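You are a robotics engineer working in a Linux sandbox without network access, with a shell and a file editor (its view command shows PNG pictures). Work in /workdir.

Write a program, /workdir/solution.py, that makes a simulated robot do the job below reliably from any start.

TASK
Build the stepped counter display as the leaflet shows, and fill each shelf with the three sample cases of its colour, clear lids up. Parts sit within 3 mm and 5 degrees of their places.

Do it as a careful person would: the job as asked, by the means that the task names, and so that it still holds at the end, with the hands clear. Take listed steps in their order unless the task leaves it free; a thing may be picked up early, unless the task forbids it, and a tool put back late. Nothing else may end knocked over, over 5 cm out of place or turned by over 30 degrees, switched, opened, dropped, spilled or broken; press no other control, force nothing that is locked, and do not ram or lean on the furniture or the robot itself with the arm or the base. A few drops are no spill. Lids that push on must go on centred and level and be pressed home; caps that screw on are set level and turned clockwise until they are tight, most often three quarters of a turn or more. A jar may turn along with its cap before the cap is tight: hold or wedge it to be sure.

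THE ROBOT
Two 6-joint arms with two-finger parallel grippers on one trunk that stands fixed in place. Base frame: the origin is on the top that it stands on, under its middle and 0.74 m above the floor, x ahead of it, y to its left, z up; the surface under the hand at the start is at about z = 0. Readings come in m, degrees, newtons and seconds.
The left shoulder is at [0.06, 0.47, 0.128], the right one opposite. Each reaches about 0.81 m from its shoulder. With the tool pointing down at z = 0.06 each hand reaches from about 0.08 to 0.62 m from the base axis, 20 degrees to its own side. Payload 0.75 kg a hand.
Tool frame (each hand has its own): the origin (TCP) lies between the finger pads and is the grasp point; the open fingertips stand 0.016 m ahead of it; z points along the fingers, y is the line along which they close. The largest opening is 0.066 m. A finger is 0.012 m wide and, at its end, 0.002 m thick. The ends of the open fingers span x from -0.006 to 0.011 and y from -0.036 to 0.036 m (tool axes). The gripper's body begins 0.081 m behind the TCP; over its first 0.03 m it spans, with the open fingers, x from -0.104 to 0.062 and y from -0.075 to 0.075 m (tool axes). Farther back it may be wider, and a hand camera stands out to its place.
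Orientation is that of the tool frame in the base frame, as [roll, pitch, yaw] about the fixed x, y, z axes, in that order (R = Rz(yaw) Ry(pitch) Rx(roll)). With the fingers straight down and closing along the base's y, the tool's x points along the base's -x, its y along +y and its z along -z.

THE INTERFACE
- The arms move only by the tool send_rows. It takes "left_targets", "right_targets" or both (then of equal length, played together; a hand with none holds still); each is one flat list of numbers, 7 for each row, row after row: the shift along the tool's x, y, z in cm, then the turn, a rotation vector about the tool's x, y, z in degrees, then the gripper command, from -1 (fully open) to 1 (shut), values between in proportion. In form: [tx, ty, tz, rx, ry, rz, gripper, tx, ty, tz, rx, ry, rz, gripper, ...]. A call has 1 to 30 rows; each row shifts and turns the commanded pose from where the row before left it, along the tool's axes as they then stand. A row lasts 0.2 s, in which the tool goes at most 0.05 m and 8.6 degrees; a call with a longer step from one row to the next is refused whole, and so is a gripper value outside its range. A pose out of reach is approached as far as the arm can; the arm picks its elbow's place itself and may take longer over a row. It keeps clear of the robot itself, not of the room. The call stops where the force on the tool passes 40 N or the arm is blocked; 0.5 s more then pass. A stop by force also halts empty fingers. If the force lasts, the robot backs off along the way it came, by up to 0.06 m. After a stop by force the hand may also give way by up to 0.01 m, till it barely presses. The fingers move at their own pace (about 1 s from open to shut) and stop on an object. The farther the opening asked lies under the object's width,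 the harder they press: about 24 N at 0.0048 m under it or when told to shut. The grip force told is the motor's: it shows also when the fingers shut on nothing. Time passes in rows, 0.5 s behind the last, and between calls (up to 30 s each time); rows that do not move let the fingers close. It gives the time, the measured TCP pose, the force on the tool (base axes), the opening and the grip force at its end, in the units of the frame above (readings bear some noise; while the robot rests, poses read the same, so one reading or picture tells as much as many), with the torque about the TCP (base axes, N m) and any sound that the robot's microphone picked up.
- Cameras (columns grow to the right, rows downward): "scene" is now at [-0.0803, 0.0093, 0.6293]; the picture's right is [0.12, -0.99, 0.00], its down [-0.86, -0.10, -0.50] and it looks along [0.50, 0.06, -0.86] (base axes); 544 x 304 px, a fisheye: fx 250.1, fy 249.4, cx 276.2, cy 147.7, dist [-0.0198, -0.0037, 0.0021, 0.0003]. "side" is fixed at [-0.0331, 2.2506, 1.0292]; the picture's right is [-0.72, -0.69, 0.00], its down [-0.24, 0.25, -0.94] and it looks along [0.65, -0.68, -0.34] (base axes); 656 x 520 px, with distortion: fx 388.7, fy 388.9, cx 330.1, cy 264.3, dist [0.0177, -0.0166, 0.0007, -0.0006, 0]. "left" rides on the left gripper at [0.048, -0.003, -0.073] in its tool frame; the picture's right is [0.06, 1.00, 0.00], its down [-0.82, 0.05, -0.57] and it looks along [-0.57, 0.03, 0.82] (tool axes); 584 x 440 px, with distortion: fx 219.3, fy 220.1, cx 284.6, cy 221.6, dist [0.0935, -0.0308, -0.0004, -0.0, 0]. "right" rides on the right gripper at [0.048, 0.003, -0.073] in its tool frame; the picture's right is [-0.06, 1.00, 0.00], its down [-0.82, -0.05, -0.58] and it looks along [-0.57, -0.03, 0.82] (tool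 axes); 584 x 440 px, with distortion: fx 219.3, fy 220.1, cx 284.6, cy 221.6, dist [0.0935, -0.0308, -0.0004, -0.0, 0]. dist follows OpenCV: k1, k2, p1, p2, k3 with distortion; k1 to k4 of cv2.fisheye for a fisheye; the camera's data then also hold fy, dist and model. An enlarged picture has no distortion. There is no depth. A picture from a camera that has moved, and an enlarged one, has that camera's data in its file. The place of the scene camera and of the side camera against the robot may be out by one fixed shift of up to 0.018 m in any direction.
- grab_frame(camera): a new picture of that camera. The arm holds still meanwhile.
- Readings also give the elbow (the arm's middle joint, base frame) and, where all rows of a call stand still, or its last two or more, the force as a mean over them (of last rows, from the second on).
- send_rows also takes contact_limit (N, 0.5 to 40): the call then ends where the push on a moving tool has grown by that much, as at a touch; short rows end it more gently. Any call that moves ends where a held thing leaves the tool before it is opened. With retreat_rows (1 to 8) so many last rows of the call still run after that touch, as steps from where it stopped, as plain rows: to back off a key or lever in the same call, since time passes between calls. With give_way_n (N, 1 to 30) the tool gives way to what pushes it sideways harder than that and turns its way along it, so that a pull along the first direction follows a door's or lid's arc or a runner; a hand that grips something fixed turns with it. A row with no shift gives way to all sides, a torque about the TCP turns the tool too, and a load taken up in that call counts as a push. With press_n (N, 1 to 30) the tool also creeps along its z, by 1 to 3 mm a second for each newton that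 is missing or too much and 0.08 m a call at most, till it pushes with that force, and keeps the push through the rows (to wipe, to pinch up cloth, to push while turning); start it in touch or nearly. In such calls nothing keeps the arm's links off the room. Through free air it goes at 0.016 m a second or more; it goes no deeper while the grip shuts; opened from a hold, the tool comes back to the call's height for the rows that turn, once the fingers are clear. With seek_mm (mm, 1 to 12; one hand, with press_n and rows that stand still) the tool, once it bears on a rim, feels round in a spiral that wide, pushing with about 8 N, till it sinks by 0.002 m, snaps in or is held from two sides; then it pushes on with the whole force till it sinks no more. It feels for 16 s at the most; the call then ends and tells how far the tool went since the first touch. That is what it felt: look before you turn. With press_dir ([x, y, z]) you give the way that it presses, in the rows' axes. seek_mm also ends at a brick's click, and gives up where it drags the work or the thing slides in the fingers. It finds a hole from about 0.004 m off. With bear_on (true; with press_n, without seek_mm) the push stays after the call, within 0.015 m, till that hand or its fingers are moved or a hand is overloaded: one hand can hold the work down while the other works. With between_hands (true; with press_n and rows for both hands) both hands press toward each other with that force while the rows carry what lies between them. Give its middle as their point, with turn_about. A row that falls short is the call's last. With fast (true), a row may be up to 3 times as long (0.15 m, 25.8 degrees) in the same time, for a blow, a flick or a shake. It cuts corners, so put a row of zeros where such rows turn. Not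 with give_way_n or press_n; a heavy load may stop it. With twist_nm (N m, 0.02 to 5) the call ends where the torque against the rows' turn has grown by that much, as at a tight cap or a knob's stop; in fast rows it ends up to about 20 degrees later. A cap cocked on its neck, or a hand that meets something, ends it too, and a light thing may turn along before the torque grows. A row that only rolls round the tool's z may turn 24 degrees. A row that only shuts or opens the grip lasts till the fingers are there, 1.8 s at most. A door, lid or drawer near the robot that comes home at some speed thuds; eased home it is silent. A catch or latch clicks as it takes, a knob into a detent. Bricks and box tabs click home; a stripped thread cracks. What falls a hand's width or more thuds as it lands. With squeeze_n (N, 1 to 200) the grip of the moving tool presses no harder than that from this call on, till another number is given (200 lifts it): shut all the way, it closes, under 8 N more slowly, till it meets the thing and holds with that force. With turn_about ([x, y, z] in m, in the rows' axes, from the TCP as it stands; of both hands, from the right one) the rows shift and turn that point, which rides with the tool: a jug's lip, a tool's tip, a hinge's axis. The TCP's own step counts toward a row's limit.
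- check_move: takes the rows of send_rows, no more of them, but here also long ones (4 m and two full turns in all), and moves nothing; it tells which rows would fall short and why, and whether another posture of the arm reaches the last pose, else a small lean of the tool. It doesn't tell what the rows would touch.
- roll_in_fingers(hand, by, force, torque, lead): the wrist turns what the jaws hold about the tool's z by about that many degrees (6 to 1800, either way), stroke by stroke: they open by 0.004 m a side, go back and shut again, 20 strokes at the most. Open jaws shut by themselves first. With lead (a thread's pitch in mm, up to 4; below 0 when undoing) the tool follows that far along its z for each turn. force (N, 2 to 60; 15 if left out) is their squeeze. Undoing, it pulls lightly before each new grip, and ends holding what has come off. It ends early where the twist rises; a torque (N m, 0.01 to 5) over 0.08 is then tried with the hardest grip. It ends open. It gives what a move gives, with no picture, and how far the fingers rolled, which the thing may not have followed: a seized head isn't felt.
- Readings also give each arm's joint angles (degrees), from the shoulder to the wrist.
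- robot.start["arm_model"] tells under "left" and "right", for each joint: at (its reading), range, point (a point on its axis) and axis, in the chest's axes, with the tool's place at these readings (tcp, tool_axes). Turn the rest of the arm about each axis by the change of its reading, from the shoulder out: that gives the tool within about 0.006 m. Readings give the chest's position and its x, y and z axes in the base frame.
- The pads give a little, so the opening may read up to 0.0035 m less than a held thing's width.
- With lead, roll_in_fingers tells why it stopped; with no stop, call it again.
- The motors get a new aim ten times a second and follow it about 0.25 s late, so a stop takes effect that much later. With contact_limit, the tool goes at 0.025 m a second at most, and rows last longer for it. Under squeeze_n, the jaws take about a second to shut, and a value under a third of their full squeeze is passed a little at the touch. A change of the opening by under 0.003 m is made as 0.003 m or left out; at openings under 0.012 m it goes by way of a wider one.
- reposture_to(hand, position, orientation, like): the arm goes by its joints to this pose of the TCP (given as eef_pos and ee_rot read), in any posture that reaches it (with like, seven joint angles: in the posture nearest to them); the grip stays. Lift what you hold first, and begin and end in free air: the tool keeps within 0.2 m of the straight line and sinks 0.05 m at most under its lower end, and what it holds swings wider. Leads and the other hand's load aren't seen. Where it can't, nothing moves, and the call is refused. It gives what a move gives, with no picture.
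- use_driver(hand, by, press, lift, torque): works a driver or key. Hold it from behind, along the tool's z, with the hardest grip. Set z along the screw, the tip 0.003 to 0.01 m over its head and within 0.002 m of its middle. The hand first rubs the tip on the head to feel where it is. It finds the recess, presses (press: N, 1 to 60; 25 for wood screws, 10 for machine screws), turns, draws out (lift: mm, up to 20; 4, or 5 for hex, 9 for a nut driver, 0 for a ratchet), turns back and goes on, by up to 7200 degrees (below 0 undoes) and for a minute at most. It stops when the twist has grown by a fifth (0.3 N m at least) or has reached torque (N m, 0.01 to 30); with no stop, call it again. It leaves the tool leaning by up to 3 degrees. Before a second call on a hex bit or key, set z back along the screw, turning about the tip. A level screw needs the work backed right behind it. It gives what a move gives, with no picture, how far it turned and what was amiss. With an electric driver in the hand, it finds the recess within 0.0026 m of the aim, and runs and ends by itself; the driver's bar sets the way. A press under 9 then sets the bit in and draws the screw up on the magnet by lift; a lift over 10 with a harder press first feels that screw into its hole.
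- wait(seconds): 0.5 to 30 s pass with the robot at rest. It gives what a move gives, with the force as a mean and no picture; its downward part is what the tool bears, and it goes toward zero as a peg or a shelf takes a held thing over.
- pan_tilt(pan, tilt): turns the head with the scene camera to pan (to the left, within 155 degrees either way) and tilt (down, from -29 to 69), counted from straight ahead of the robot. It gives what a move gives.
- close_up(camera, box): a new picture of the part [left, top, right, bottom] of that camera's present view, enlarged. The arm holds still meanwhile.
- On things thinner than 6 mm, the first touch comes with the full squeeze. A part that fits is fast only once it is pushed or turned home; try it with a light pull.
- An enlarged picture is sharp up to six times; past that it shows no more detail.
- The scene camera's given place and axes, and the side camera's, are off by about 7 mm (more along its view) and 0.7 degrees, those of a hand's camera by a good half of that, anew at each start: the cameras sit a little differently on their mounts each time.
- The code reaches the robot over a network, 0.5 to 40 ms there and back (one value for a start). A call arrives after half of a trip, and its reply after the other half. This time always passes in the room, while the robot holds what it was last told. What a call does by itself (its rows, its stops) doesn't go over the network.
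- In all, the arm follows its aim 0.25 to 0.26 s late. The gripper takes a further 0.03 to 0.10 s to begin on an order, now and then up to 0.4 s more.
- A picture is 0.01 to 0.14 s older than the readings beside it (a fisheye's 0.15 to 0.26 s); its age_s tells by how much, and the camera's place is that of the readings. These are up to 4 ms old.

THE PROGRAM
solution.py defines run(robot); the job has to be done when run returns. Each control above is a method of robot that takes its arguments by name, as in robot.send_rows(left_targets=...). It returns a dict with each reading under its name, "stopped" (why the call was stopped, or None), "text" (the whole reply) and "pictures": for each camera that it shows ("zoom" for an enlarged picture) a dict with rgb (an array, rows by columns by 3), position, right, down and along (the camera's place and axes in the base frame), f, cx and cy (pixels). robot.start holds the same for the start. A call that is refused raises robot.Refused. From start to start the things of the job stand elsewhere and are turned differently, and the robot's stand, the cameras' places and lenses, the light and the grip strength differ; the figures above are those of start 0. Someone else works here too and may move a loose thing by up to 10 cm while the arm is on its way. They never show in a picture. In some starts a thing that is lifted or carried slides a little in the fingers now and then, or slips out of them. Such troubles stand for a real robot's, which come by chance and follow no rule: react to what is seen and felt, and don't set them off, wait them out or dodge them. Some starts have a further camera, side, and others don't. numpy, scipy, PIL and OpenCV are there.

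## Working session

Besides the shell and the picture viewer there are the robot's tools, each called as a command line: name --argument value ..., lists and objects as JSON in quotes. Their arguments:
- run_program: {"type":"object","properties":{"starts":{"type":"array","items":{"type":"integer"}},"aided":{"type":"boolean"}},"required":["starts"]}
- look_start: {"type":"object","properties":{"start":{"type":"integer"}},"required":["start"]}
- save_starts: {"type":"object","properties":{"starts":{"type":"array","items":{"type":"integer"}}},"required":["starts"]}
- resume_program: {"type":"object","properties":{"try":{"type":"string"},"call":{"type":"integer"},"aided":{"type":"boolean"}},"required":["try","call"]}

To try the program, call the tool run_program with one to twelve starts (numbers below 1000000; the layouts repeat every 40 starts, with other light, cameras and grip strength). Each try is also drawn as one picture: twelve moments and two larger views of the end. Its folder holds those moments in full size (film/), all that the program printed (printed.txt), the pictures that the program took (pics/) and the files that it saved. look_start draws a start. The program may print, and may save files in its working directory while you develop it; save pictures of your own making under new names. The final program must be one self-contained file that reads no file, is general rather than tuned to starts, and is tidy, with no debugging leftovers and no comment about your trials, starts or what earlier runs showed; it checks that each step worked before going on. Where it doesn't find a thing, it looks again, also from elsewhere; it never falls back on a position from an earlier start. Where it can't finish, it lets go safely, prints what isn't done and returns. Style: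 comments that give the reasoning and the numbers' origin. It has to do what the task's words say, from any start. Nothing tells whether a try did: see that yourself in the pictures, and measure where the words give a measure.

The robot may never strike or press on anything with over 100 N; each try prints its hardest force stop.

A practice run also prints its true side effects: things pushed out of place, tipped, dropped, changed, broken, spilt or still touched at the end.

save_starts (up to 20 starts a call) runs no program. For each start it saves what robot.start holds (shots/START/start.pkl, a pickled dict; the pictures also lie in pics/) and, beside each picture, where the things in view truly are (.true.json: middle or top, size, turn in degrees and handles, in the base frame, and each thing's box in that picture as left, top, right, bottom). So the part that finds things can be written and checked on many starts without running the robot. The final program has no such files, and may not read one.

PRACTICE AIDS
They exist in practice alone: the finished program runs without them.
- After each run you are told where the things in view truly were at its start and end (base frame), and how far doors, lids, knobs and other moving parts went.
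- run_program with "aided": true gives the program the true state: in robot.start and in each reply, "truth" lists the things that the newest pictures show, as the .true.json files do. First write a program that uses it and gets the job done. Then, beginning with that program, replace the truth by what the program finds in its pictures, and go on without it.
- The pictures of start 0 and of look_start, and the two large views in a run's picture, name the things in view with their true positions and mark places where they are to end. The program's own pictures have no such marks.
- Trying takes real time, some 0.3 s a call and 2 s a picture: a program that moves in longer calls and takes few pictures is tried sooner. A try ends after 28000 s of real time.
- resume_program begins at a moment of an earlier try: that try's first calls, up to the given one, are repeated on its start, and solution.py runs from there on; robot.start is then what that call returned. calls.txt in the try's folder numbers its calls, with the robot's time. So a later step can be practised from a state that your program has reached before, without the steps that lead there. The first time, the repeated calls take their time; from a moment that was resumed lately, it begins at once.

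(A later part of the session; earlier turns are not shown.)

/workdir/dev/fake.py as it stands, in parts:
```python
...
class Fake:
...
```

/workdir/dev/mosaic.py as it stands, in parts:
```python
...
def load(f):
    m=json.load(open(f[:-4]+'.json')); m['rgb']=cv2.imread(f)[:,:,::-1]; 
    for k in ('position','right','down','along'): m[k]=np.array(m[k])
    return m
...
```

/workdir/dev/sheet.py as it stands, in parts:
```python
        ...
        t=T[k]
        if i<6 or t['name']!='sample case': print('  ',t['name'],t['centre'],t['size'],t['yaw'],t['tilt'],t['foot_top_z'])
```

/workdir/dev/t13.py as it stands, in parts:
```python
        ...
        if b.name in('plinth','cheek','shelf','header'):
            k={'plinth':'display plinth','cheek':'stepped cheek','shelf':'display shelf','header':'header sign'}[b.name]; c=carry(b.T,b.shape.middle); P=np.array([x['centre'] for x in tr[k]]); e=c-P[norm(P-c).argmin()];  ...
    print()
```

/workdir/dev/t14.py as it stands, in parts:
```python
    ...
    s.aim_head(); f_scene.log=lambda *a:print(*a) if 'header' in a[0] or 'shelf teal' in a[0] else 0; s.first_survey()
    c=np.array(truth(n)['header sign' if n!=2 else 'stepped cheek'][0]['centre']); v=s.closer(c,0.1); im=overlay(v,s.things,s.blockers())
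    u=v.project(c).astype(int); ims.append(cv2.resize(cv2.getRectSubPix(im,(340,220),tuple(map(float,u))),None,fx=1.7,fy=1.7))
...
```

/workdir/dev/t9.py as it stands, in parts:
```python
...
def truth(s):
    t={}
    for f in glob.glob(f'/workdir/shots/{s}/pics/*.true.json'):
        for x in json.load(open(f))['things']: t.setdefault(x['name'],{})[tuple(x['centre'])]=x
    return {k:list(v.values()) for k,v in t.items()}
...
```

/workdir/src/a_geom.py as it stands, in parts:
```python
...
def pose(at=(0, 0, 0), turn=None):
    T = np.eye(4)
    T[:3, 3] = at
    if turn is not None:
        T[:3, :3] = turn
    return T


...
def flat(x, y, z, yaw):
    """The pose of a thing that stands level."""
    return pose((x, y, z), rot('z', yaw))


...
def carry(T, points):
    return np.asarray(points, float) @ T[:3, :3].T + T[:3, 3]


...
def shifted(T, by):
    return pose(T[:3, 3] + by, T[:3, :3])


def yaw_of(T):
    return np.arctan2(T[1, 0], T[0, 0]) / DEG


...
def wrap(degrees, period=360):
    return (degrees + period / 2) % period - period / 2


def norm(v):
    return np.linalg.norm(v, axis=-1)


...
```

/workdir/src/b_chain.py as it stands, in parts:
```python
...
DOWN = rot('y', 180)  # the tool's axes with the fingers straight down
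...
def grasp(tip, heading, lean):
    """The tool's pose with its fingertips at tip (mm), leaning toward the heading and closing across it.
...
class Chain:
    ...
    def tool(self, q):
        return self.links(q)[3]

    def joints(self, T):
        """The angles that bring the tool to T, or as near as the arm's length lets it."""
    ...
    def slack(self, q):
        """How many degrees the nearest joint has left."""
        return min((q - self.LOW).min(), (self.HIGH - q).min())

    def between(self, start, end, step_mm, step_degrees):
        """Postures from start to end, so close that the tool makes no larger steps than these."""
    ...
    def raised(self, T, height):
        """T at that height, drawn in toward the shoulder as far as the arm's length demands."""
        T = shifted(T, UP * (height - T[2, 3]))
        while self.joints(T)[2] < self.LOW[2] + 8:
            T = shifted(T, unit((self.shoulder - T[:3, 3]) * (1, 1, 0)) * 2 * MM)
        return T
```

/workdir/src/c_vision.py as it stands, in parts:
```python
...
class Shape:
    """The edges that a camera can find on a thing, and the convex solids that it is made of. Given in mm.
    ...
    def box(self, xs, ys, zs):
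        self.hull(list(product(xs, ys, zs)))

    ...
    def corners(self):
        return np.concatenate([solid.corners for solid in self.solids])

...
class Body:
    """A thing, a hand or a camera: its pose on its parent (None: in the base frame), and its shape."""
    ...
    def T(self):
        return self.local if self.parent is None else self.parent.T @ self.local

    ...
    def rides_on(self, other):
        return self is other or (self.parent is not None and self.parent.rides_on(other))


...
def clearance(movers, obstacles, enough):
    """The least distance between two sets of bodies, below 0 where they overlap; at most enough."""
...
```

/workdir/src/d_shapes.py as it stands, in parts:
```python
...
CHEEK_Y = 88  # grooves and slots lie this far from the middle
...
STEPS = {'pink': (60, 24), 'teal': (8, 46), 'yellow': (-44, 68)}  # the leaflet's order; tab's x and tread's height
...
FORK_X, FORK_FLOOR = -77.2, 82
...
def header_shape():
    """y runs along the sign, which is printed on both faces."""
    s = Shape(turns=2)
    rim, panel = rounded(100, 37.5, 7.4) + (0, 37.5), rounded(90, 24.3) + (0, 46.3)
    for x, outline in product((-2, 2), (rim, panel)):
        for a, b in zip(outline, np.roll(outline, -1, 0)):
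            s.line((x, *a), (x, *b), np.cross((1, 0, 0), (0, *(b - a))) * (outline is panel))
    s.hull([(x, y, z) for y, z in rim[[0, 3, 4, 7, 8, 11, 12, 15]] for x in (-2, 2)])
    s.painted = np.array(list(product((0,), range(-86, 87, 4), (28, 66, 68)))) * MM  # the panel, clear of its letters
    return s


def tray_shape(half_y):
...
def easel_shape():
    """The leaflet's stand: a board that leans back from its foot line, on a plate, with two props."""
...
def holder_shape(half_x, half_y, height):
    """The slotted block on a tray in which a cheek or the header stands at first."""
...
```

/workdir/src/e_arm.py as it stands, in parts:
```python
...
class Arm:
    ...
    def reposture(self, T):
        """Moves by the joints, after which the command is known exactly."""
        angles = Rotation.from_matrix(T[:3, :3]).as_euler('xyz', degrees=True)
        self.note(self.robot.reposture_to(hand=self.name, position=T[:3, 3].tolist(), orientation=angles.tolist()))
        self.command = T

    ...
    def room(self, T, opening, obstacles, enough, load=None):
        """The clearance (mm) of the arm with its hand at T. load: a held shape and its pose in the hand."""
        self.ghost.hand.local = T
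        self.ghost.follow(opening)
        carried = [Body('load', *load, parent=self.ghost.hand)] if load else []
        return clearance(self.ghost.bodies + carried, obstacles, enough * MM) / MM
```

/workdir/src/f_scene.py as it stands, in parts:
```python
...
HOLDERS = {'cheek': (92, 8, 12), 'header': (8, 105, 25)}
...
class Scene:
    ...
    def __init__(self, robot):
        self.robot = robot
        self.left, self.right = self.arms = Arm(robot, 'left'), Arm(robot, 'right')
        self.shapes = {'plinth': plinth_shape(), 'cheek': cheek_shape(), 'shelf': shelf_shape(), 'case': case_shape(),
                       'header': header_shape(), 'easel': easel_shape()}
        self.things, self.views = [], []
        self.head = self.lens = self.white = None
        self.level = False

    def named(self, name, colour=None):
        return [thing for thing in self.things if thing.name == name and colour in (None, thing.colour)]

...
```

View /workdir/dev/v/t.png

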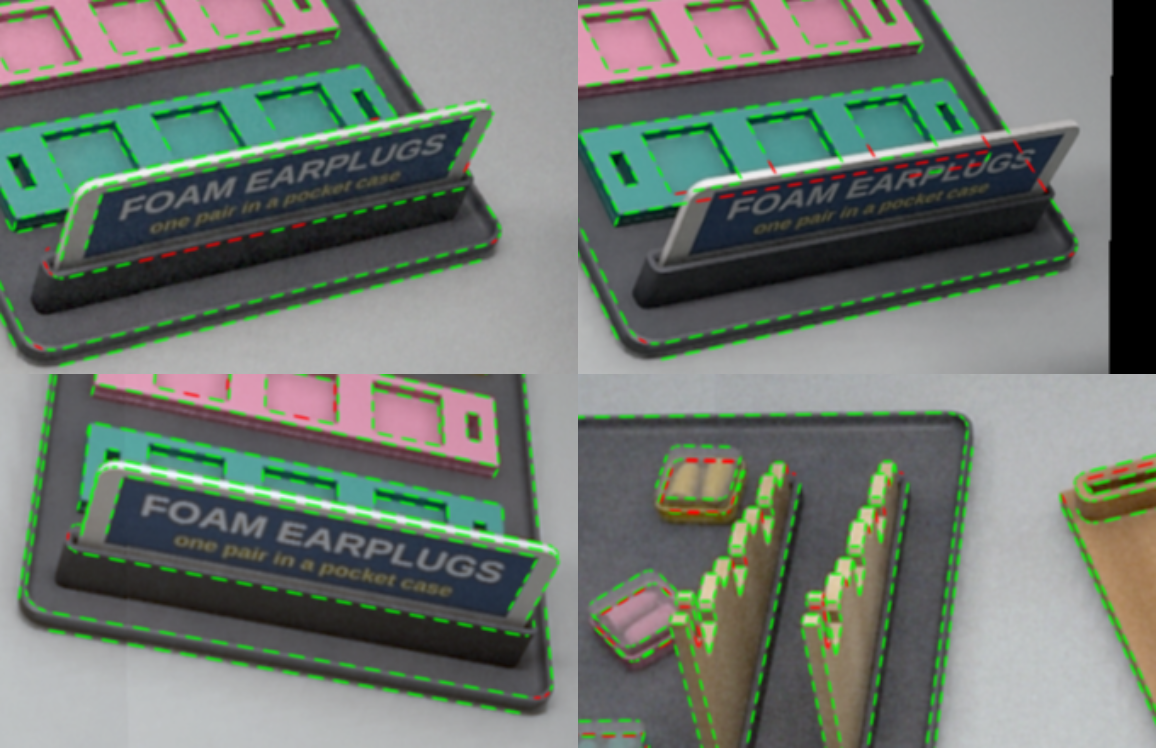

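```bash
cd /workdir && sed -i 's/range(-86, 87, 4), (28, 66, 68)))) \* MM  # the panel, clear of its letters/range(-84, 85, 8), range(36, 65, 4)))) * MM/' src/d_shapes.py && cat > src/g_plan.py <<'EOF'
from f_scene import *


# ------------------------------------------------------------------ choosing grasps and paths

def holds(tips, headings, leans):
    """Tool poses in a thing's frame, each with a cost: later tips and larger leans are less liked."""
    return [(grasp(tip, heading, lean), 0.03 * rank + 0.004 * abs(lean) + 0.25 * (lean < 0))
            for (rank, tip), heading, lean in product(enumerate(tips), headings, leans)]


# For each part: its width between the fingers, the openings to come in with, and the ways to hold it.
# The fingers close across faces that stay free when it is seated, near its centre of mass.
GRIPS = {
    'plinth': (18.8, (40,), holds([(x, CHEEK_Y, 11.5) for x in (0, 35, -35, 70, -70)], (0, 180), (0, 12, 24))),
    'cheek': (6, (26,), holds([(-25, 0, 42), (-40, 0, 48), (-10, 0, 34)], (0, 180), (0, 8, 16, 24, 32))),
    'shelf': (48, (62, 57), holds([(0, 0, 3.5), (0, -15, 3.5), (0, -30, 3.5)], (90,), range(-30, 36, 5))),
    'case': (35, (52, 45), holds([(0, 0, 9)], (180,), range(0, 36, 5))),
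    'header': (4, (24,), holds([(0, y, 52) for y in (0, -20, -40)], (90,), range(0, 46, 5))),
}
WALL = Body('wall', block_shape((-300, 900), (-700, -585), (0, 900)))


class Planner(Scene):
    def bulky(self, arm):
        """What the whole arm has to stay well clear of."""
        other = self.left if arm is self.right else self.right
        return self.named('easel') + [WALL] + other.figure.bodies

    def parts(self, but=None):
        return [thing for thing in self.things if thing.name != 'easel' and thing is not but]

    def ease(self, arm, T, opening, parts=None):
        """How well the arm can stand with its hand at T: 1 with room to spare, below 0 not at all."""
        ease = min(arm.chain.slack(arm.chain.joints(T)) / 18, 1)
        if ease > 0:
            ease = min(ease, (arm.room(T, opening, self.bulky(arm), 28) - 8) / 20)
        if ease > 0:
            ease = min(ease, (arm.room(T, opening, self.parts() if parts is None else parts, 5) - 0.5) / 4.5)
        return ease

    def choose(self, arm, thing, seat):
        """The best way for the arm to take a thing and to set it on its seat.

        Gives the merit, the hand's pose in the thing's frame, the opening and the seat as the thing will be turned.
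        """
        width, openings, ways = GRIPS[thing.name]
        best = (0, None, None, None)
        for hold, cost in sorted(ways, key=lambda way: way[1]):
            if 1.5 - cost <= best[0]:
                break
            set_down, last = max(((self.ease(arm, seat @ turn @ hold, width + 7, self.parts(thing)), turn)
                                  for turn in thing.shape.alike), key=lambda option: option[0])
            if set_down <= 0:
                continue
            for first, (rank, opening) in product(thing.shape.alike, enumerate(openings)):
                take = self.ease(arm, thing.T @ first @ hold, opening)
                merit = min(take, set_down) + 0.25 * (take + set_down) - cost - 0.1 * rank
                if take > 0 and merit + 1 > best[0] + 1:
                    best = merit, first @ hold, opening, seat @ last @ inv(first)
        return best
EOF
cat >> src/d_shapes.py <<'EOF'


def block_shape(xs, ys, zs):
    s = Shape()
    s.box(xs, ys, zs)
    return s
EOF
cd dev && cat > world.py <<'EOF'
from fake import *
from g_plan import *
EA=pickle.load(open('/workdir/dev/easel.pkl','rb'))
def world(n,cls=Planner):
    s=cls(Fake(n)); tr=truth(n); add=lambda name,T,col=None,shape=None:(s.things.append(Body(name,shape or s.shapes[name],T,colour=col)),s.things[-1])[1]
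    at=lambda x:flat(*x['centre'][:2],x['foot_top_z'][0],x['yaw']-90)
    for arm,y in ((s.right,-0.42),(s.left,0.5)): arm.reposture(pose((0.33,y,0.27),DOWN))
    add('plinth',at(tr['display plinth'][0]),'wood'); add('easel',EA[n])
    ch=sorted([add('cheek',at(x),'wood') for x in tr['stepped cheek']],key=lambda b:b.T[1,3])
    sh=[add('shelf',at(x),c) for x,c in zip(sorted(tr['display shelf'],key=lambda x:x['centre'][0]),('teal','pink','yellow'))]
    hd=add('header',at(tr['header sign'][0]),'blue')
    for i,x in enumerate(tr['sample case']): add('case',at(x),list(STEPS)[i%3])
    add('tray',ch[0].T@pose((0,0.12,-0.004)),None,tray_shape(150)); add('tray',flat(*((sh[0].T[:2,3]*0.27+sh[1].T[:2,3]*0.73)),0,yaw_of(sh[1].T)),None,tray_shape(120))
    for b in ch+[hd]: add('holder',b.T,None,holder_shape(*HOLDERS[b.name]))
    return s
def spot(s):
    # mid-gap, as near as the easel allows
    trays=s.named('tray'); e=s.named('easel')[0]; best=None
    for x in np.arange(0.44,0.56,0.01):
        def d(t,y): p=np.abs(carry(inv(t.T),[x,y,0]))[:2]-t.shape.corners.max(0)[:2]; return norm(np.maximum(p,0))
        y=max(np.arange(-0.12,0.1,0.002),key=lambda y:min(d(t,y) for t in trays))
        if carry(inv(e.T),[x,y,0])[0]>0.150: return x,y,min(d(t,y) for t in trays)
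EOF
cat > t15.py <<'EOF'
from world import *
import time
for n in map(int,sys.argv[1:]):
  for easel in (1,0):
    s=world(n); x,y,r=spot(s); P=s.named('plinth')[0]; out=[]; t=time.time()
    if not easel: s.things.remove(s.named('easel')[0])
    ch=sorted(s.named('cheek'),key=lambda b:b.T[1,3])
    for psi in (-75,-60,-45,-30,-15):
        P.local=flat(x,y,0,psi); out.append(min(s.choose(s.left,c,P.T@pose((0,k*.088,.008)))[0] for c,k in zip(ch,(-1,1))))
    for c,k in zip(ch,(-1,1)): c.parent=P; c.local=pose((0,k*.088,.008))
    o2=[]
    for psi in (100,115,130,145,160):
        P.local=flat(x,y,0,psi); keep=[(b,b.local,b.parent) for b in s.things]; m=[]
        for col,(sx,sz) in STEPS.items():
            b=s.named('shelf',col)[0]; L=pose((sx*MM,0,(8+sz)*MM))
            if col=='yellow' and norm(b.T[:2,3]-[.06,-.47])>0.56: b.local=s.named('shelf','pink')[0].T0
            b.T0=b.T; m.append(s.choose(s.right,b,P.T@L)[0]); b.parent=P; b.local=L
        mc=[]
        for col in STEPS:
            for b,k in zip(s.named('case',col),(1,-1,0)):
                L=s.named('shelf',col)[0].local@pose((0,k*.054,.0039)); mc.append(s.choose(s.left,b,P.T@L)[0]); b.parent=P; b.local=L
        h=s.choose(s.right,s.named('header')[0],P.T@pose((FORK_X*MM,0,0.09)))[0]
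        o2.append('%2d %2d %2d'%(10*min(m),10*min(mc),10*h))
        for b,l,p in keep: b.local,b.parent=l,p
    print('%2d'%n,easel,'%.2f %5.2f %3d'%(x,y,r*1000),' '.join('%2d'%(10*v) for v in out),'|',' | '.join(o2),flush=True)
EOF
export OMP_NUM_THREADS=1; time (python3 t15.py 0 1 2 3 4 5 6 7 8 9 > /tmp/a.txt 2>&1 & python3 t15.py 10 11 12 13 14 15 16 17 18 19 > /tmp/b.txt 2>&1; wait); cat /tmp/a.txt /tmp/b.txt
```

```text
 0 1 0.45 -0.00 159 10 11  6  0  0 |  3  0 14 |  6  0 14 |  7  0 14 |  7  0 14 |  7  0 13
 0 0 0.45 -0.00 159 12 12 13 12 12 |  3  1 14 |  6  2 14 |  7  2 14 |  7  1 14 |  7  0 13
 1 1 0.44 -0.00 157 12 12 12  7  0 |  4  1 14 |  6  2 14 |  7  2 14 |  7  1 14 |  7  0 13
 1 0 0.44 -0.00 157 12 13 13 12 12 |  4  1 14 |  6  3 14 |  7  3 14 |  7  2 14 |  7  1 13
 2 1 0.46 -0.07 171  9  2  0  0  0 |  8  0 15 |  9  0 14 |  9  0 14 |  9  0 14 |  9  0 14
 2 0 0.46 -0.07 171 10 12 12  8  0 |  8  0 15 |  9  0 14 |  9  0 14 |  9  0 14 |  9  0 14
 3 1 0.46 -0.06 168 10 12 10  0  0 |  1  0 14 |  5  0 14 |  7  0 14 |  7  0 14 |  6  0 13
 3 0 0.46 -0.06 168 10 12 12  9  0 |  8  0 15 |  9  0 14 |  9  0 14 |  9  0 14 |  9  0 14
 4 1 0.45 -0.03 140 12 12 11  1  0 |  0  0 14 |  3  1 14 |  4  2 14 |  5  1 14 |  5  0 13
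 4 0 0.45 -0.03 140 12 12 12 12  0 |  6  0 15 |  8  1 14 |  9  2 14 |  9  1 14 |  8  0 14
 5 1 0.46  0.01 148 12 12 12  6  0 |  0  1 14 |  0  2 14 |  0  3 14 |  3  2 13 |  5  0 13
 5 0 0.46  0.01 148 12 12 13 12 12 |  2  1 14 |  5  2 14 |  6  3 14 |  6  2 13 |  5  1 13
 6 1 0.45 -0.06 162 11  5  0  0  0 |  8  0 15 |  8  0 14 |  8  0 14 |  8  0 14 |  8  0 14
 6 0 0.45 -0.06 162 12 12 12 11  0 |  8  0 15 |  8  0 14 |  8  1 14 |  8  0 14 |  8  0 14
 7 1 0.48 -0.02 171 12 12 12  3  0 |  0  0 14 |  0  0 14 |  0  1 14 |  1  1 13 |  3  0 13
 7 0 0.48 -0.02 171 12 12 12 12  4 |  3  0 14 |  5  0 14 |  7  1 14 |  7  1 13 |  5  0 13
 8 1 0.46 -0.00 160 12 12  8  0  0 |  0  0 14 |  0  2 14 |  4  2 14 |  7  0 14 |  6  0 13
 8 0 0.46 -0.00 160 12 12 13 12 11 |  3  0 14 |  5  2 14 |  7  3 14 |  7  2 14 |  6  0 13
 9 1 0.45 -0.07 186 11 10  0  0  0 |  9  0 15 |  9  0 14 |  9  0 14 |  9  0 14 |  9  0 14
 9 0 0.45 -0.07 186 11 12 12  9  0 |  9  0 15 |  9  0 14 |  9  0 14 |  9  0 14 |  9  0 14
10 1 0.53  0.00 154  0  0  0  0  0 |  0  0 13 |  0  0 13 |  0  0 13 |  2  0 13 |  1  0 12
10 0 0.53  0.00 154  0 12 12 12  0 |  0  0 13 |  2  0 13 |  3  0 13 |  3  0 13 |  1  0 12
11 1 0.47 -0.02 180 12 12  4  0  0 |  0  0 14 |  1  1 14 |  6  0 14 |  7  0 14 |  6  0 13
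11 0 0.47 -0.02 180 12 12 12 12  1 |  4  0 14 |  6  1 14 |  7  1 14 |  7  0 14 |  6  0 13
12 1 0.50 -0.07 176  0 11  0  0  0 |  0  0 14 |  3  0 14 |  6  0 14 |  6  0 14 |  5  0 13
12 0 0.50 -0.07 176  0 11 12  0  0 |  6  0 14 |  8  0 14 |  8  0 14 |  8  0 14 |  7  0 13
13 1 0.46  0.02 151 12 13 12 12  1 |  0  2 14 |  0  3 14 |  4  3 14 |  6  2 13 |  4  1 13
13 0 0.46  0.02 151 12 13 14 12 12 |  0  2 14 |  4  3 14 |  5  3 14 |  6  3 13 |  4  2 13
14 1 0.48 -0.06 166  3 12  5  0  0 |  0  0 14 |  3  0 14 |  6  0 14 |  7  0 14 |  7  0 13
14 0 0.48 -0.06 166  3 12 12  7  0 |  7  0 14 |  8  0 14 |  9  0 14 |  8  0 14 |  8  0 13
15 1 0.46 -0.05 158 11 12 12  7  0 |  2  0 15 |  5  0 14 |  7  0 14 |  7  0 14 |  7  0 14
15 0 0.46 -0.05 158 11 12 12 11  0 |  7  0 15 |  8  0 14 |  9  0 14 |  9  0 14 |  8  0 14
16 1 0.45 -0.05 156 12 12  8  0  0 |  2  0 15 |  5  0 14 |  6  1 14 |  7  0 14 |  7  0 14
16 0 0.45 -0.05 156 12 12 12 12  0 |  8  0 15 |  9  0 14 |  9  1 14 |  9  0 14 |  9  0 14
17 1 0.48 -0.07 172  0  4  0  0  0 |  0  0 15 |  3  0 14 |  5  0 14 |  6  0 14 |  7  0 13
17 0 0.48 -0.07 172  0 12 12  2  0 |  7  0 15 |  8  0 14 |  9  0 14 |  9  0 14 |  8  0 13
18 1 0.48 -0.05 152  9 12 12  8  0 |  0  0 14 |  2  0 14 |  5  0 14 |  6  0 14 |  4  0 13
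18 0 0.48 -0.05 152  9 12 12 11  0 |  5  0 14 |  8  0 14 |  8  0 14 |  8  0 14 |  7  0 13
19 1 0.50 -0.03 128  3  6  0  0  0 |  0  0 14 |  0  0 14 |  4  0 14 |  6  0 13 |  5  0 13
19 0 0.50 -0.03 128  3 12 12 11  0 |  3  0 14 |  5  0 14 |  6  0 14 |  6  0 13 |  5  0 13
real	3m17.696s
user	6m8.679s
sys	0m0.342s
```

```bash
cd /workdir/dev && cat > t16.py <<'EOF'
from world import *
for n in (1,2):
    s=world(n); x,y,r=spot(s); P=s.named('plinth')[0]; P.local=flat(x,y,0,140); print(n,x,y)
    for c,k in zip(s.named('cheek'),(-1,1)): c.parent=P; c.local=pose((0,k*.088,.008))
    for col,(sx,sz) in STEPS.items(): b=s.named('shelf',col)[0]; b.parent=P; b.local=pose((sx*MM,0,(8+sz)*MM))
    for col in STEPS:
      for k in (1,-1):
        S=s.named('shelf',col)[0].T@pose((0,k*.054,.0039)); o=[]
        for h,lean in ((180,0),(180,15),(180,25),(180,35),(180,45),(0,-25),(0,-35)):
            T=S@grasp((0,0,9),h,lean); q=s.left.chain.joints(T); o.append('%4d %4d %4.1f'%(q[2],q[5],s.left.room(T,42,s.parts(),9)))
        print(col[0],k,'|'.join(o))
    for b in s.named('case'):
        o=[]
        for h,lean in ((180,15),(180,25),(180,35),(180,45),(0,-25),(0,-35)):
            o.append('%5.1f'%max(s.ease(s.left,b.T@A@grasp((0,0,9),h,lean),45) for A in b.shape.alike))
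        print(b.T[:2,3],' '.join(o))
EOF
python3 t16.py
```

```text
1 0.44 -0.0019999999999998908
p 1   44  -17  3.5|  70  -21  2.2|  82  -28  1.4|  92  -41  0.6| 101  -71 -0.0|  85  150  1.3|  95  136  0.5
p -1   56   -6  3.5|  78   -8  2.2|  90  -11  1.4| 100  -18  0.6| 109  -53 -0.0|  93  168  1.3| 102  160  0.5
t 1   11  -16  3.5|  44  -18  2.2|  62  -22  1.4|  76  -31  0.6|  86  -50 -0.0|  66  156  1.3|  79  147  0.5
t -1   11   -6  3.5|  56   -7  2.2|  72   -9  1.4|  84  -13  0.6|  94  -26 -0.0|  75  170  1.3|  87  165  0.5
y 1   11  -14  3.5|  11  -15  2.2|  28  -17  1.4|  54  -24  0.6|  68  -35 -0.0|  37  161  1.3|  58  154  0.5
y -1   11   -5  3.5|  11   -5  2.2|  46   -7  1.4|  64   -9  0.6|  77  -16 -0.0|  51  172  1.3|  68  169  0.5
[0.48 0.34]   0.9   1.0   0.9   0.9   1.0   0.9
[0.56 0.28]   0.9   1.0   0.9   0.9   1.0   0.9
[0.38 0.28]   0.9   1.0   1.0   0.8   1.0   0.9
[0.56 0.42]   0.9   1.0   0.9   0.9   1.0   0.9
[0.31 0.35]   1.0   0.9   0.5   0.2   0.9   0.4
[0.48 0.28]   0.9   1.0   0.9   0.9   1.0   0.9
[0.41 0.34]   0.9   1.0   0.9   0.9   1.0   0.9
[0.42 0.42]   1.0   1.0   0.9   0.9   1.0   1.0
[0.56 0.34]   0.9   1.0   0.9   0.9   1.0   0.9
2 0.46 -0.06599999999999995
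p 1   11  -19  3.5|  36  -21  2.2|  57  -26  1.4|  71  -36  0.6|  82  -57 -0.0|  61  152  1.3|  74  141  0.5
p -1   11   -9  3.5|  54  -11  2.2|  70  -14  1.4|  83  -21  0.6|  92  -41 -0.0|  73  165  1.3|  85  157  0.5
t 1   11  -17  3.5|  11  -18  2.2|  11  -20  1.4|  48  -28  0.6|  63  -41 -0.0|  26  158  1.3|  52  150  0.5
t -1   11   -8  3.5|  11   -9  2.2|  44  -11  1.4|  62  -15  0.6|  75  -25 -0.0|  49  168  1.3|  66  163  0.5
y 1   11  -16  3.5|  11  -17  2.2|  11  -18  1.4|  11  -20  0.6|  32  -28 -0.0|  11  161  1.3|  11  159  0.5
y -1   11   -8  3.5|  11   -8  2.2|  11   -9  1.4|  27  -11  0.6|  52  -17 -0.0|  11  170  1.3|  35  168  0.5
[0.53 0.29]   0.9   1.0   0.9   0.9   1.0   0.9
[0.54 0.23]   1.0   1.0   1.0   0.7   1.0   1.0
[0.46 0.35]   1.0   1.0   0.9   1.0   1.0   0.9
[0.6  0.35]   0.9   1.0   0.9   0.9   1.0   0.9
[0.46 0.23]   0.9   1.0   0.9   0.9   1.0   0.9
[0.36 0.33]   0.9   0.7   0.0  -0.1   1.0   1.0
[0.46 0.29]   0.9   1.0   0.9   0.9   1.0   0.9
[0.53 0.35]   0.9   1.0   0.9   0.9   1.0   0.9
[0.62 0.22]   0.8   0.5   0.6   0.6   0.6   0.6
```

```bash
cd /workdir && python3 - <<'EOF'
p='/workdir/src/g_plan.py'; s=open(p).read()
s=s.replace("holds([(0, 0, 9)], (180,), range(0, 36, 5))","holds([(0, 0, 11)], (180,), range(0, 46, 5))")
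s=s.replace("if take > 0 and merit + 1 > best[0] + 1:","if take > 0 and merit > best[0]:").replace("merit = min(take, set_down) + 0.25 * (take + set_down) - cost - 0.1 * rank","merit = (0.7 * min(take, set_down) + 0.15 * (take + set_down)) * (1 - cost - 0.1 * rank)").replace("if 1.5 - cost <= best[0]:","if 1 - cost <= best[0]:")
s+='''
    def load_of(self, arm):
        return (arm.held.shape, inv(arm.hand.T) @ arm.held.T) if arm.held else None

    def hover_over(self, arm, T, least=30):
        """The lowest pose over T from which the arm's unknown errors cannot bring it into touch with anything."""
        for height in np.arange(least, 121, 10) * MM:
            above = arm.chain.raised(T, T[2, 3] + height)
            if arm.room(above, arm.asked, self.parts(arm.held), 16, self.load_of(arm)) >= 16:
                break
        return above

    def route(self, arm, goal):
        """Poses that lead up, over and down to the goal: the lowest way with 25 mm to spare, or the roomiest."""
        chain, start = arm.chain, arm.hand.T
        obstacles, load = self.parts(arm.held) + self.bulky(arm), self.load_of(arm)
        options = []
        for height in max(start[2, 3], goal[2, 3]) + np.array([0, 0.02, 0.04, 0.06, 0.09, 0.12, 0.15]):
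            tops = [chain.raised(T, height) for T in (start, goal)]
            postures = chain.between(*(chain.joints(T) for T in tops), 20, 10)
            room = 25
            for q in postures:
                room = arm.room(chain.tool(q), arm.asked, obstacles, room, load)
            options.append((room - 20 * height, tops + [goal]))
            if room >= 25:
                break
        return max(options, key=lambda option: option[0])[1]

    # ---- where the plinth should stand

    def plinth_room(self, T):
        """How far (mm) the plinth's board at T is from trays, easel and loose things."""
        plinth = self.named('plinth')[0]
        others = [thing for thing in self.things if not thing.rides_on(plinth) and thing.name != 'holder']
        return clearance([Body('board', self.shapes['board'], T)], others, 12 * MM) / MM

    def best_stand(self, jobs, yaws):
        """The free pose of the plinth that best suits these (arm, hand's pose in the plinth's frame) pairs."""
        def slack(T):
            return min(arm.chain.slack(arm.chain.joints(T @ hand)) for arm, hand in jobs) / 40

        stands = [flat(x, y, 0, yaw) for x, y, yaw in product(np.arange(0.42, 0.57, 0.01), np.arange(-0.1, 0.06, 0.01), yaws)]
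        best = (-np.inf, None)
        for merit, T in sorted(((slack(T), T) for T in stands), key=lambda stand: -stand[0]):
            if merit <= best[0]:
                break
            merit = min(merit, (self.plinth_room(T) - 4) / 8 + 0.3)
            for arm, hand in jobs:
                if merit > best[0]:
                    merit = min(merit, (arm.room(T @ hand, 45, self.named('easel'), 40) - 8) / 32)
            best = max(best, (merit, T), key=lambda stand: stand[0])
        return best

    def plinth_way(self, goal, turn):
        """Poses of the plinth on its way to the goal, turning by so many degrees and dodging what is near."""
        start = self.named('plinth')[0].T
        count = int(max(gap(start, goal)[0] / 15, abs(turn) / 10)) + 1
        dodges = sorted((np.array([x, y, 0]) * MM for x, y in product(range(0, 25, 6), range(-30, 31, 5))), key=norm)
        way = []
        for part in np.arange(1, count + 1) / count:
            T = flat(*(start[:2, 3] * (1 - part) + goal[:2, 3] * part), 0, yaw_of(start) + turn * part)
            best = (-np.inf, T)
            for dodge in dodges:
                best = max(best, (min(self.plinth_room(shifted(T, dodge)), 6), shifted(T, dodge)), key=lambda b: b[0])
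                if best[0] >= 6:
                    break
            way.append(best[1])
        return way

    def best_stroke(self, way):
        """The arm and the hold on a ridge that take the plinth farthest along its way."""
        plinth = self.named('plinth')[0]
        fixed = [thing for thing in self.parts() if not thing.rides_on(plinth)]
        best = (0, None, None, [])
        for arm, (hold, cost), turn in product(self.arms, GRIPS['plinth'][2], plinth.shape.alike):
            hands = [T @ turn @ hold for T in [plinth.T] + way]
            postures = np.array([arm.chain.joints(T) for T in hands])
            fine = np.array([arm.chain.slack(q) > 8 for q in postures])
            fine[1:] &= np.abs(np.diff(postures, axis=0)).max(1) < 40
            count = np.cumprod(fine).sum() - 1
            if count - cost <= best[0] or self.ease(arm, hands[0], 40) < 0.4:
                continue
            count = next((k for k in range(count) if self.ease(arm, hands[k + 1], 40, fixed) < 0.4), count)
            if count - cost > best[0]:
                best = count - cost, arm, turn @ hold, way[:count]
        return best[1:]
'''
open(p,'w').write(s)
p='/workdir/src/f_scene.py'; s=open(p).read()
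s=s.replace("'easel': easel_shape()}","'easel': easel_shape(),\n                       'board': block_shape((-96, 96), (-103, 103), (0, BOARD))}")
open(p,'w').write(s)
EOF
cd dev && cat > t17.py <<'EOF'
from world import *
import time
def seat(k): return pose((0,k*.088,.008))
for n in map(int,sys.argv[1:]):
    s=world(n); P=s.named('plinth')[0]; t=time.time(); o='%2d'%n
    def go(jobs,yaws,period):
        global o
        m,G=s.best_stand(jobs,yaws); turn=wrap(yaw_of(G)-yaw_of(P.T),period); o+=' | %.2f (%.2f %.2f %4.0f) t%4.0f'%(m,*G[:2,3],yaw_of(G),turn)
        for k in range(4):
            way=s.plinth_way(G,turn); arm,hold,st=s.best_stroke(way)
            if not st: o+=' STUCK'; P.local=way[-1]; break
            o+=' %s%d/%d'%(arm.name[0],len(st),len(way)); turn-=wrap(yaw_of(st[-1])-yaw_of(P.T)); P.local=st[-1]
            if len(st)==len(way): break
        o+=' r%.0f'%min(s.plinth_room(T) for T in way); P.local=G
    go([(s.left,seat(k)@grasp((-25,0,42),0,16)) for k in(-1,1)],range(-90,-19,10),180)
    ch=sorted(s.named('cheek'),key=lambda b:b.T[1,3])
    for c,k in zip(ch,(-1,1)): o+=' %.1f'%s.choose(s.left,c,P.T@seat(k))[0]; c.parent=P; c.local=seat(k)
    sh=lambda c:pose((STEPS[c][0]*MM,0,(8+STEPS[c][1])*MM))
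    go([(s.right,sh(c)@grasp((0,0,3.5),-90,25)) for c in ('pink','yellow')]+[(s.left,sh('yellow')@grasp((0,y,15),180,35)) for y in(-54,54)],range(110,171,10),360)
    for col in STEPS:
        b=s.named('shelf',col)[0]
        if col=='yellow' and norm(b.T[:2,3]-[.06,-.47])>0.56: b.local=s.named('shelf','pink')[0].T0
        b.T0=b.T; o+=' %.1f'%s.choose(s.right,b,P.T@sh(col))[0]; b.parent=P; b.local=sh(col)
    mc=[]
    for col in STEPS:
        for b,k in zip(s.named('case',col),(1,-1,0)):
            L=sh(col)@pose((0,k*.054,.0039)); mc.append(s.choose(s.left,b,P.T@L)[0]); b.parent=P; b.local=L
    print(o,'c%.1f'%min(mc),'h%.1f'%s.choose(s.right,s.named('header')[0],P.T@pose((FORK_X*MM,0,0.09)))[0],'%ds'%(time.time()-t),flush=True)
EOF
export OMP_NUM_THREADS=1; time (python3 t17.py 0 1 2 3 4 5 6 7 8 9 > /tmp/a.txt 2>&1 & python3 t17.py 10 11 12 13 14 15 16 17 18 19 > /tmp/b.txt 2>&1; wait); cat /tmp/a.txt /tmp/b.txt
```

```text
 0 | 0.22 (0.45 0.01  -50) t -60 r7/7 r7 0.7 0.9 | 0.33 (0.45 0.01  120) t 170 r8/18 l7/10 r3/3 r7 0.4 0.4 0.6 c0.3 h0.9 3s
 1 | 0.73 (0.42 0.01  -60) t -54 r6/6 r8 0.9 1.0 | 0.69 (0.42 -0.00  130) t-170 r10/18 r8/8 r8 0.6 0.6 0.7 c0.5 h0.9 2s
 2 | -0.00 (0.45 -0.03  -60) t  11 r8/8 r7 0.5 0.9 | 0.12 (0.45 -0.03  110) t 170 r11/18 l5/7 r2/2 r6 0.5 0.6 0.7 c0.2 h1.0 3s
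 3 | 0.40 (0.45 -0.04  -50) t -47 r5/5 r7 0.8 0.9 | 0.40 (0.45 -0.04  130) t-180 r8/19 r11/11 r6 0.4 0.4 0.6 c0.5 h0.9 2s
 4 | 0.38 (0.44 -0.04  -60) t  37 r8/8 r8 0.9 0.9 | 0.29 (0.43 -0.04  110) t 170 r9/18 l9/9 r1 0.3 0.4 0.6 c0.5 h1.0 3s
 5 | 0.59 (0.45 0.01  -60) t -67 l5/12 l7/7 r5 0.9 0.9 | 0.28 (0.49 0.01  150) t-150 r4/16 l11/12 r1/1 r7 0.3 0.4 0.3 c0.5 h0.9 2s
 6 | 0.06 (0.44 -0.03  -70) t -70 r8/8 r7 0.8 0.9 | 0.31 (0.44 -0.03  110) t-180 r10/19 r9/9 r6 0.6 0.5 0.7 c0.5 h1.0 2s
 7 | 0.61 (0.47 0.01  -50) t  31 r8/8 r7 0.9 0.9 | 0.01 (0.45 -0.00  160) t-150 r3/16 l13/13 r6 0.2 0.3 0.4 c0.4 h0.9 2s
 8 | 0.54 (0.46 0.01  -60) t -76 r6/10 r4/4 r7 0.8 0.9 | 0.31 (0.49 0.01  140) t-160 r7/17 l10/10 r6 0.4 0.4 0.4 c0.5 h0.9 2s
 9 | 0.40 (0.42 -0.00  -80) t  82 r9/9 r6 1.0 0.9 | 0.35 (0.46 -0.02  120) t-160 r5/17 r12/12 r7 0.4 0.5 0.7 c0.5 h0.9 2s
10 | -0.27 (0.49 -0.03  -90) t  86 r7/9 STUCK r9 0.5 0.0 | -0.35 (0.52 0.02  140) t-130 r1/14 STUCK r6 0.1 0.2 0.3 c0.0 h0.8 4s
11 | 0.47 (0.47 0.01  -60) t -51 r6/6 r10 0.8 0.9 | 0.08 (0.47 -0.00  130) t-170 r5/18 r9/13 r4/4 r7 0.3 0.4 0.5 c0.4 h0.9 2s
12 | -0.12 (0.48 -0.04  -50) t -30 r6/6 r8 0.5 0.9 | -0.09 (0.48 -0.04  130) t-180 r7/19 r8/12 r4/4 r7 0.4 0.4 0.5 c0.4 h0.9 2s
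13 | 0.67 (0.45 0.03  -60) t -52 l6/6 r6 1.0 1.0 | 0.56 (0.46 0.02  140) t-160 r6/17 l11/11 r7 0.5 0.4 0.5 c0.5 h0.9 2s
14 | 0.10 (0.46 -0.03  -60) t -59 r6/8 r3/3 r7 0.8 0.9 | 0.15 (0.47 -0.04  130) t-170 r4/18 r10/14 r4/4 r6 0.4 0.4 0.6 c0.4 h0.9 3s
15 | 0.40 (0.45 -0.04  -50) t -33 r5/5 r6 0.8 0.9 | 0.41 (0.45 -0.04  130) t-180 r9/19 r10/10 r6 0.5 0.5 0.7 c0.5 h0.9 2s
16 | 0.40 (0.45 -0.04  -50) t  51 r8/8 r12 0.8 0.9 | 0.43 (0.44 -0.04  120) t 170 r9/18 l9/9 r6 0.4 0.5 0.7 c0.5 h1.0 2s
17 | -0.09 (0.47 -0.03  -60) t  62 r7/7 r7 0.6 0.9 | 0.15 (0.47 -0.04  130) t-170 r6/18 r11/12 r1/1 r7 0.3 0.4 0.5 c0.4 h0.9 2s
18 | 0.21 (0.47 -0.04  -50) t  61 l7/7 r6 0.8 0.9 | 0.15 (0.47 -0.04  130) t-180 r7/19 l9/12 r3/3 r6 0.4 0.4 0.5 c0.2 h0.9 2s
19 | -0.27 (0.45 -0.05  -90) t -90 r9/10 r1/2 STUCK r8 0.6 0.0 | -0.38 (0.48 -0.03  110) t-160 r3/17 r10/14 r4/4 r-4 0.0 0.5 0.6 c0.2 h0.9 5s
real	0m32.508s
user	1m2.070s
sys	0m0.155s
```

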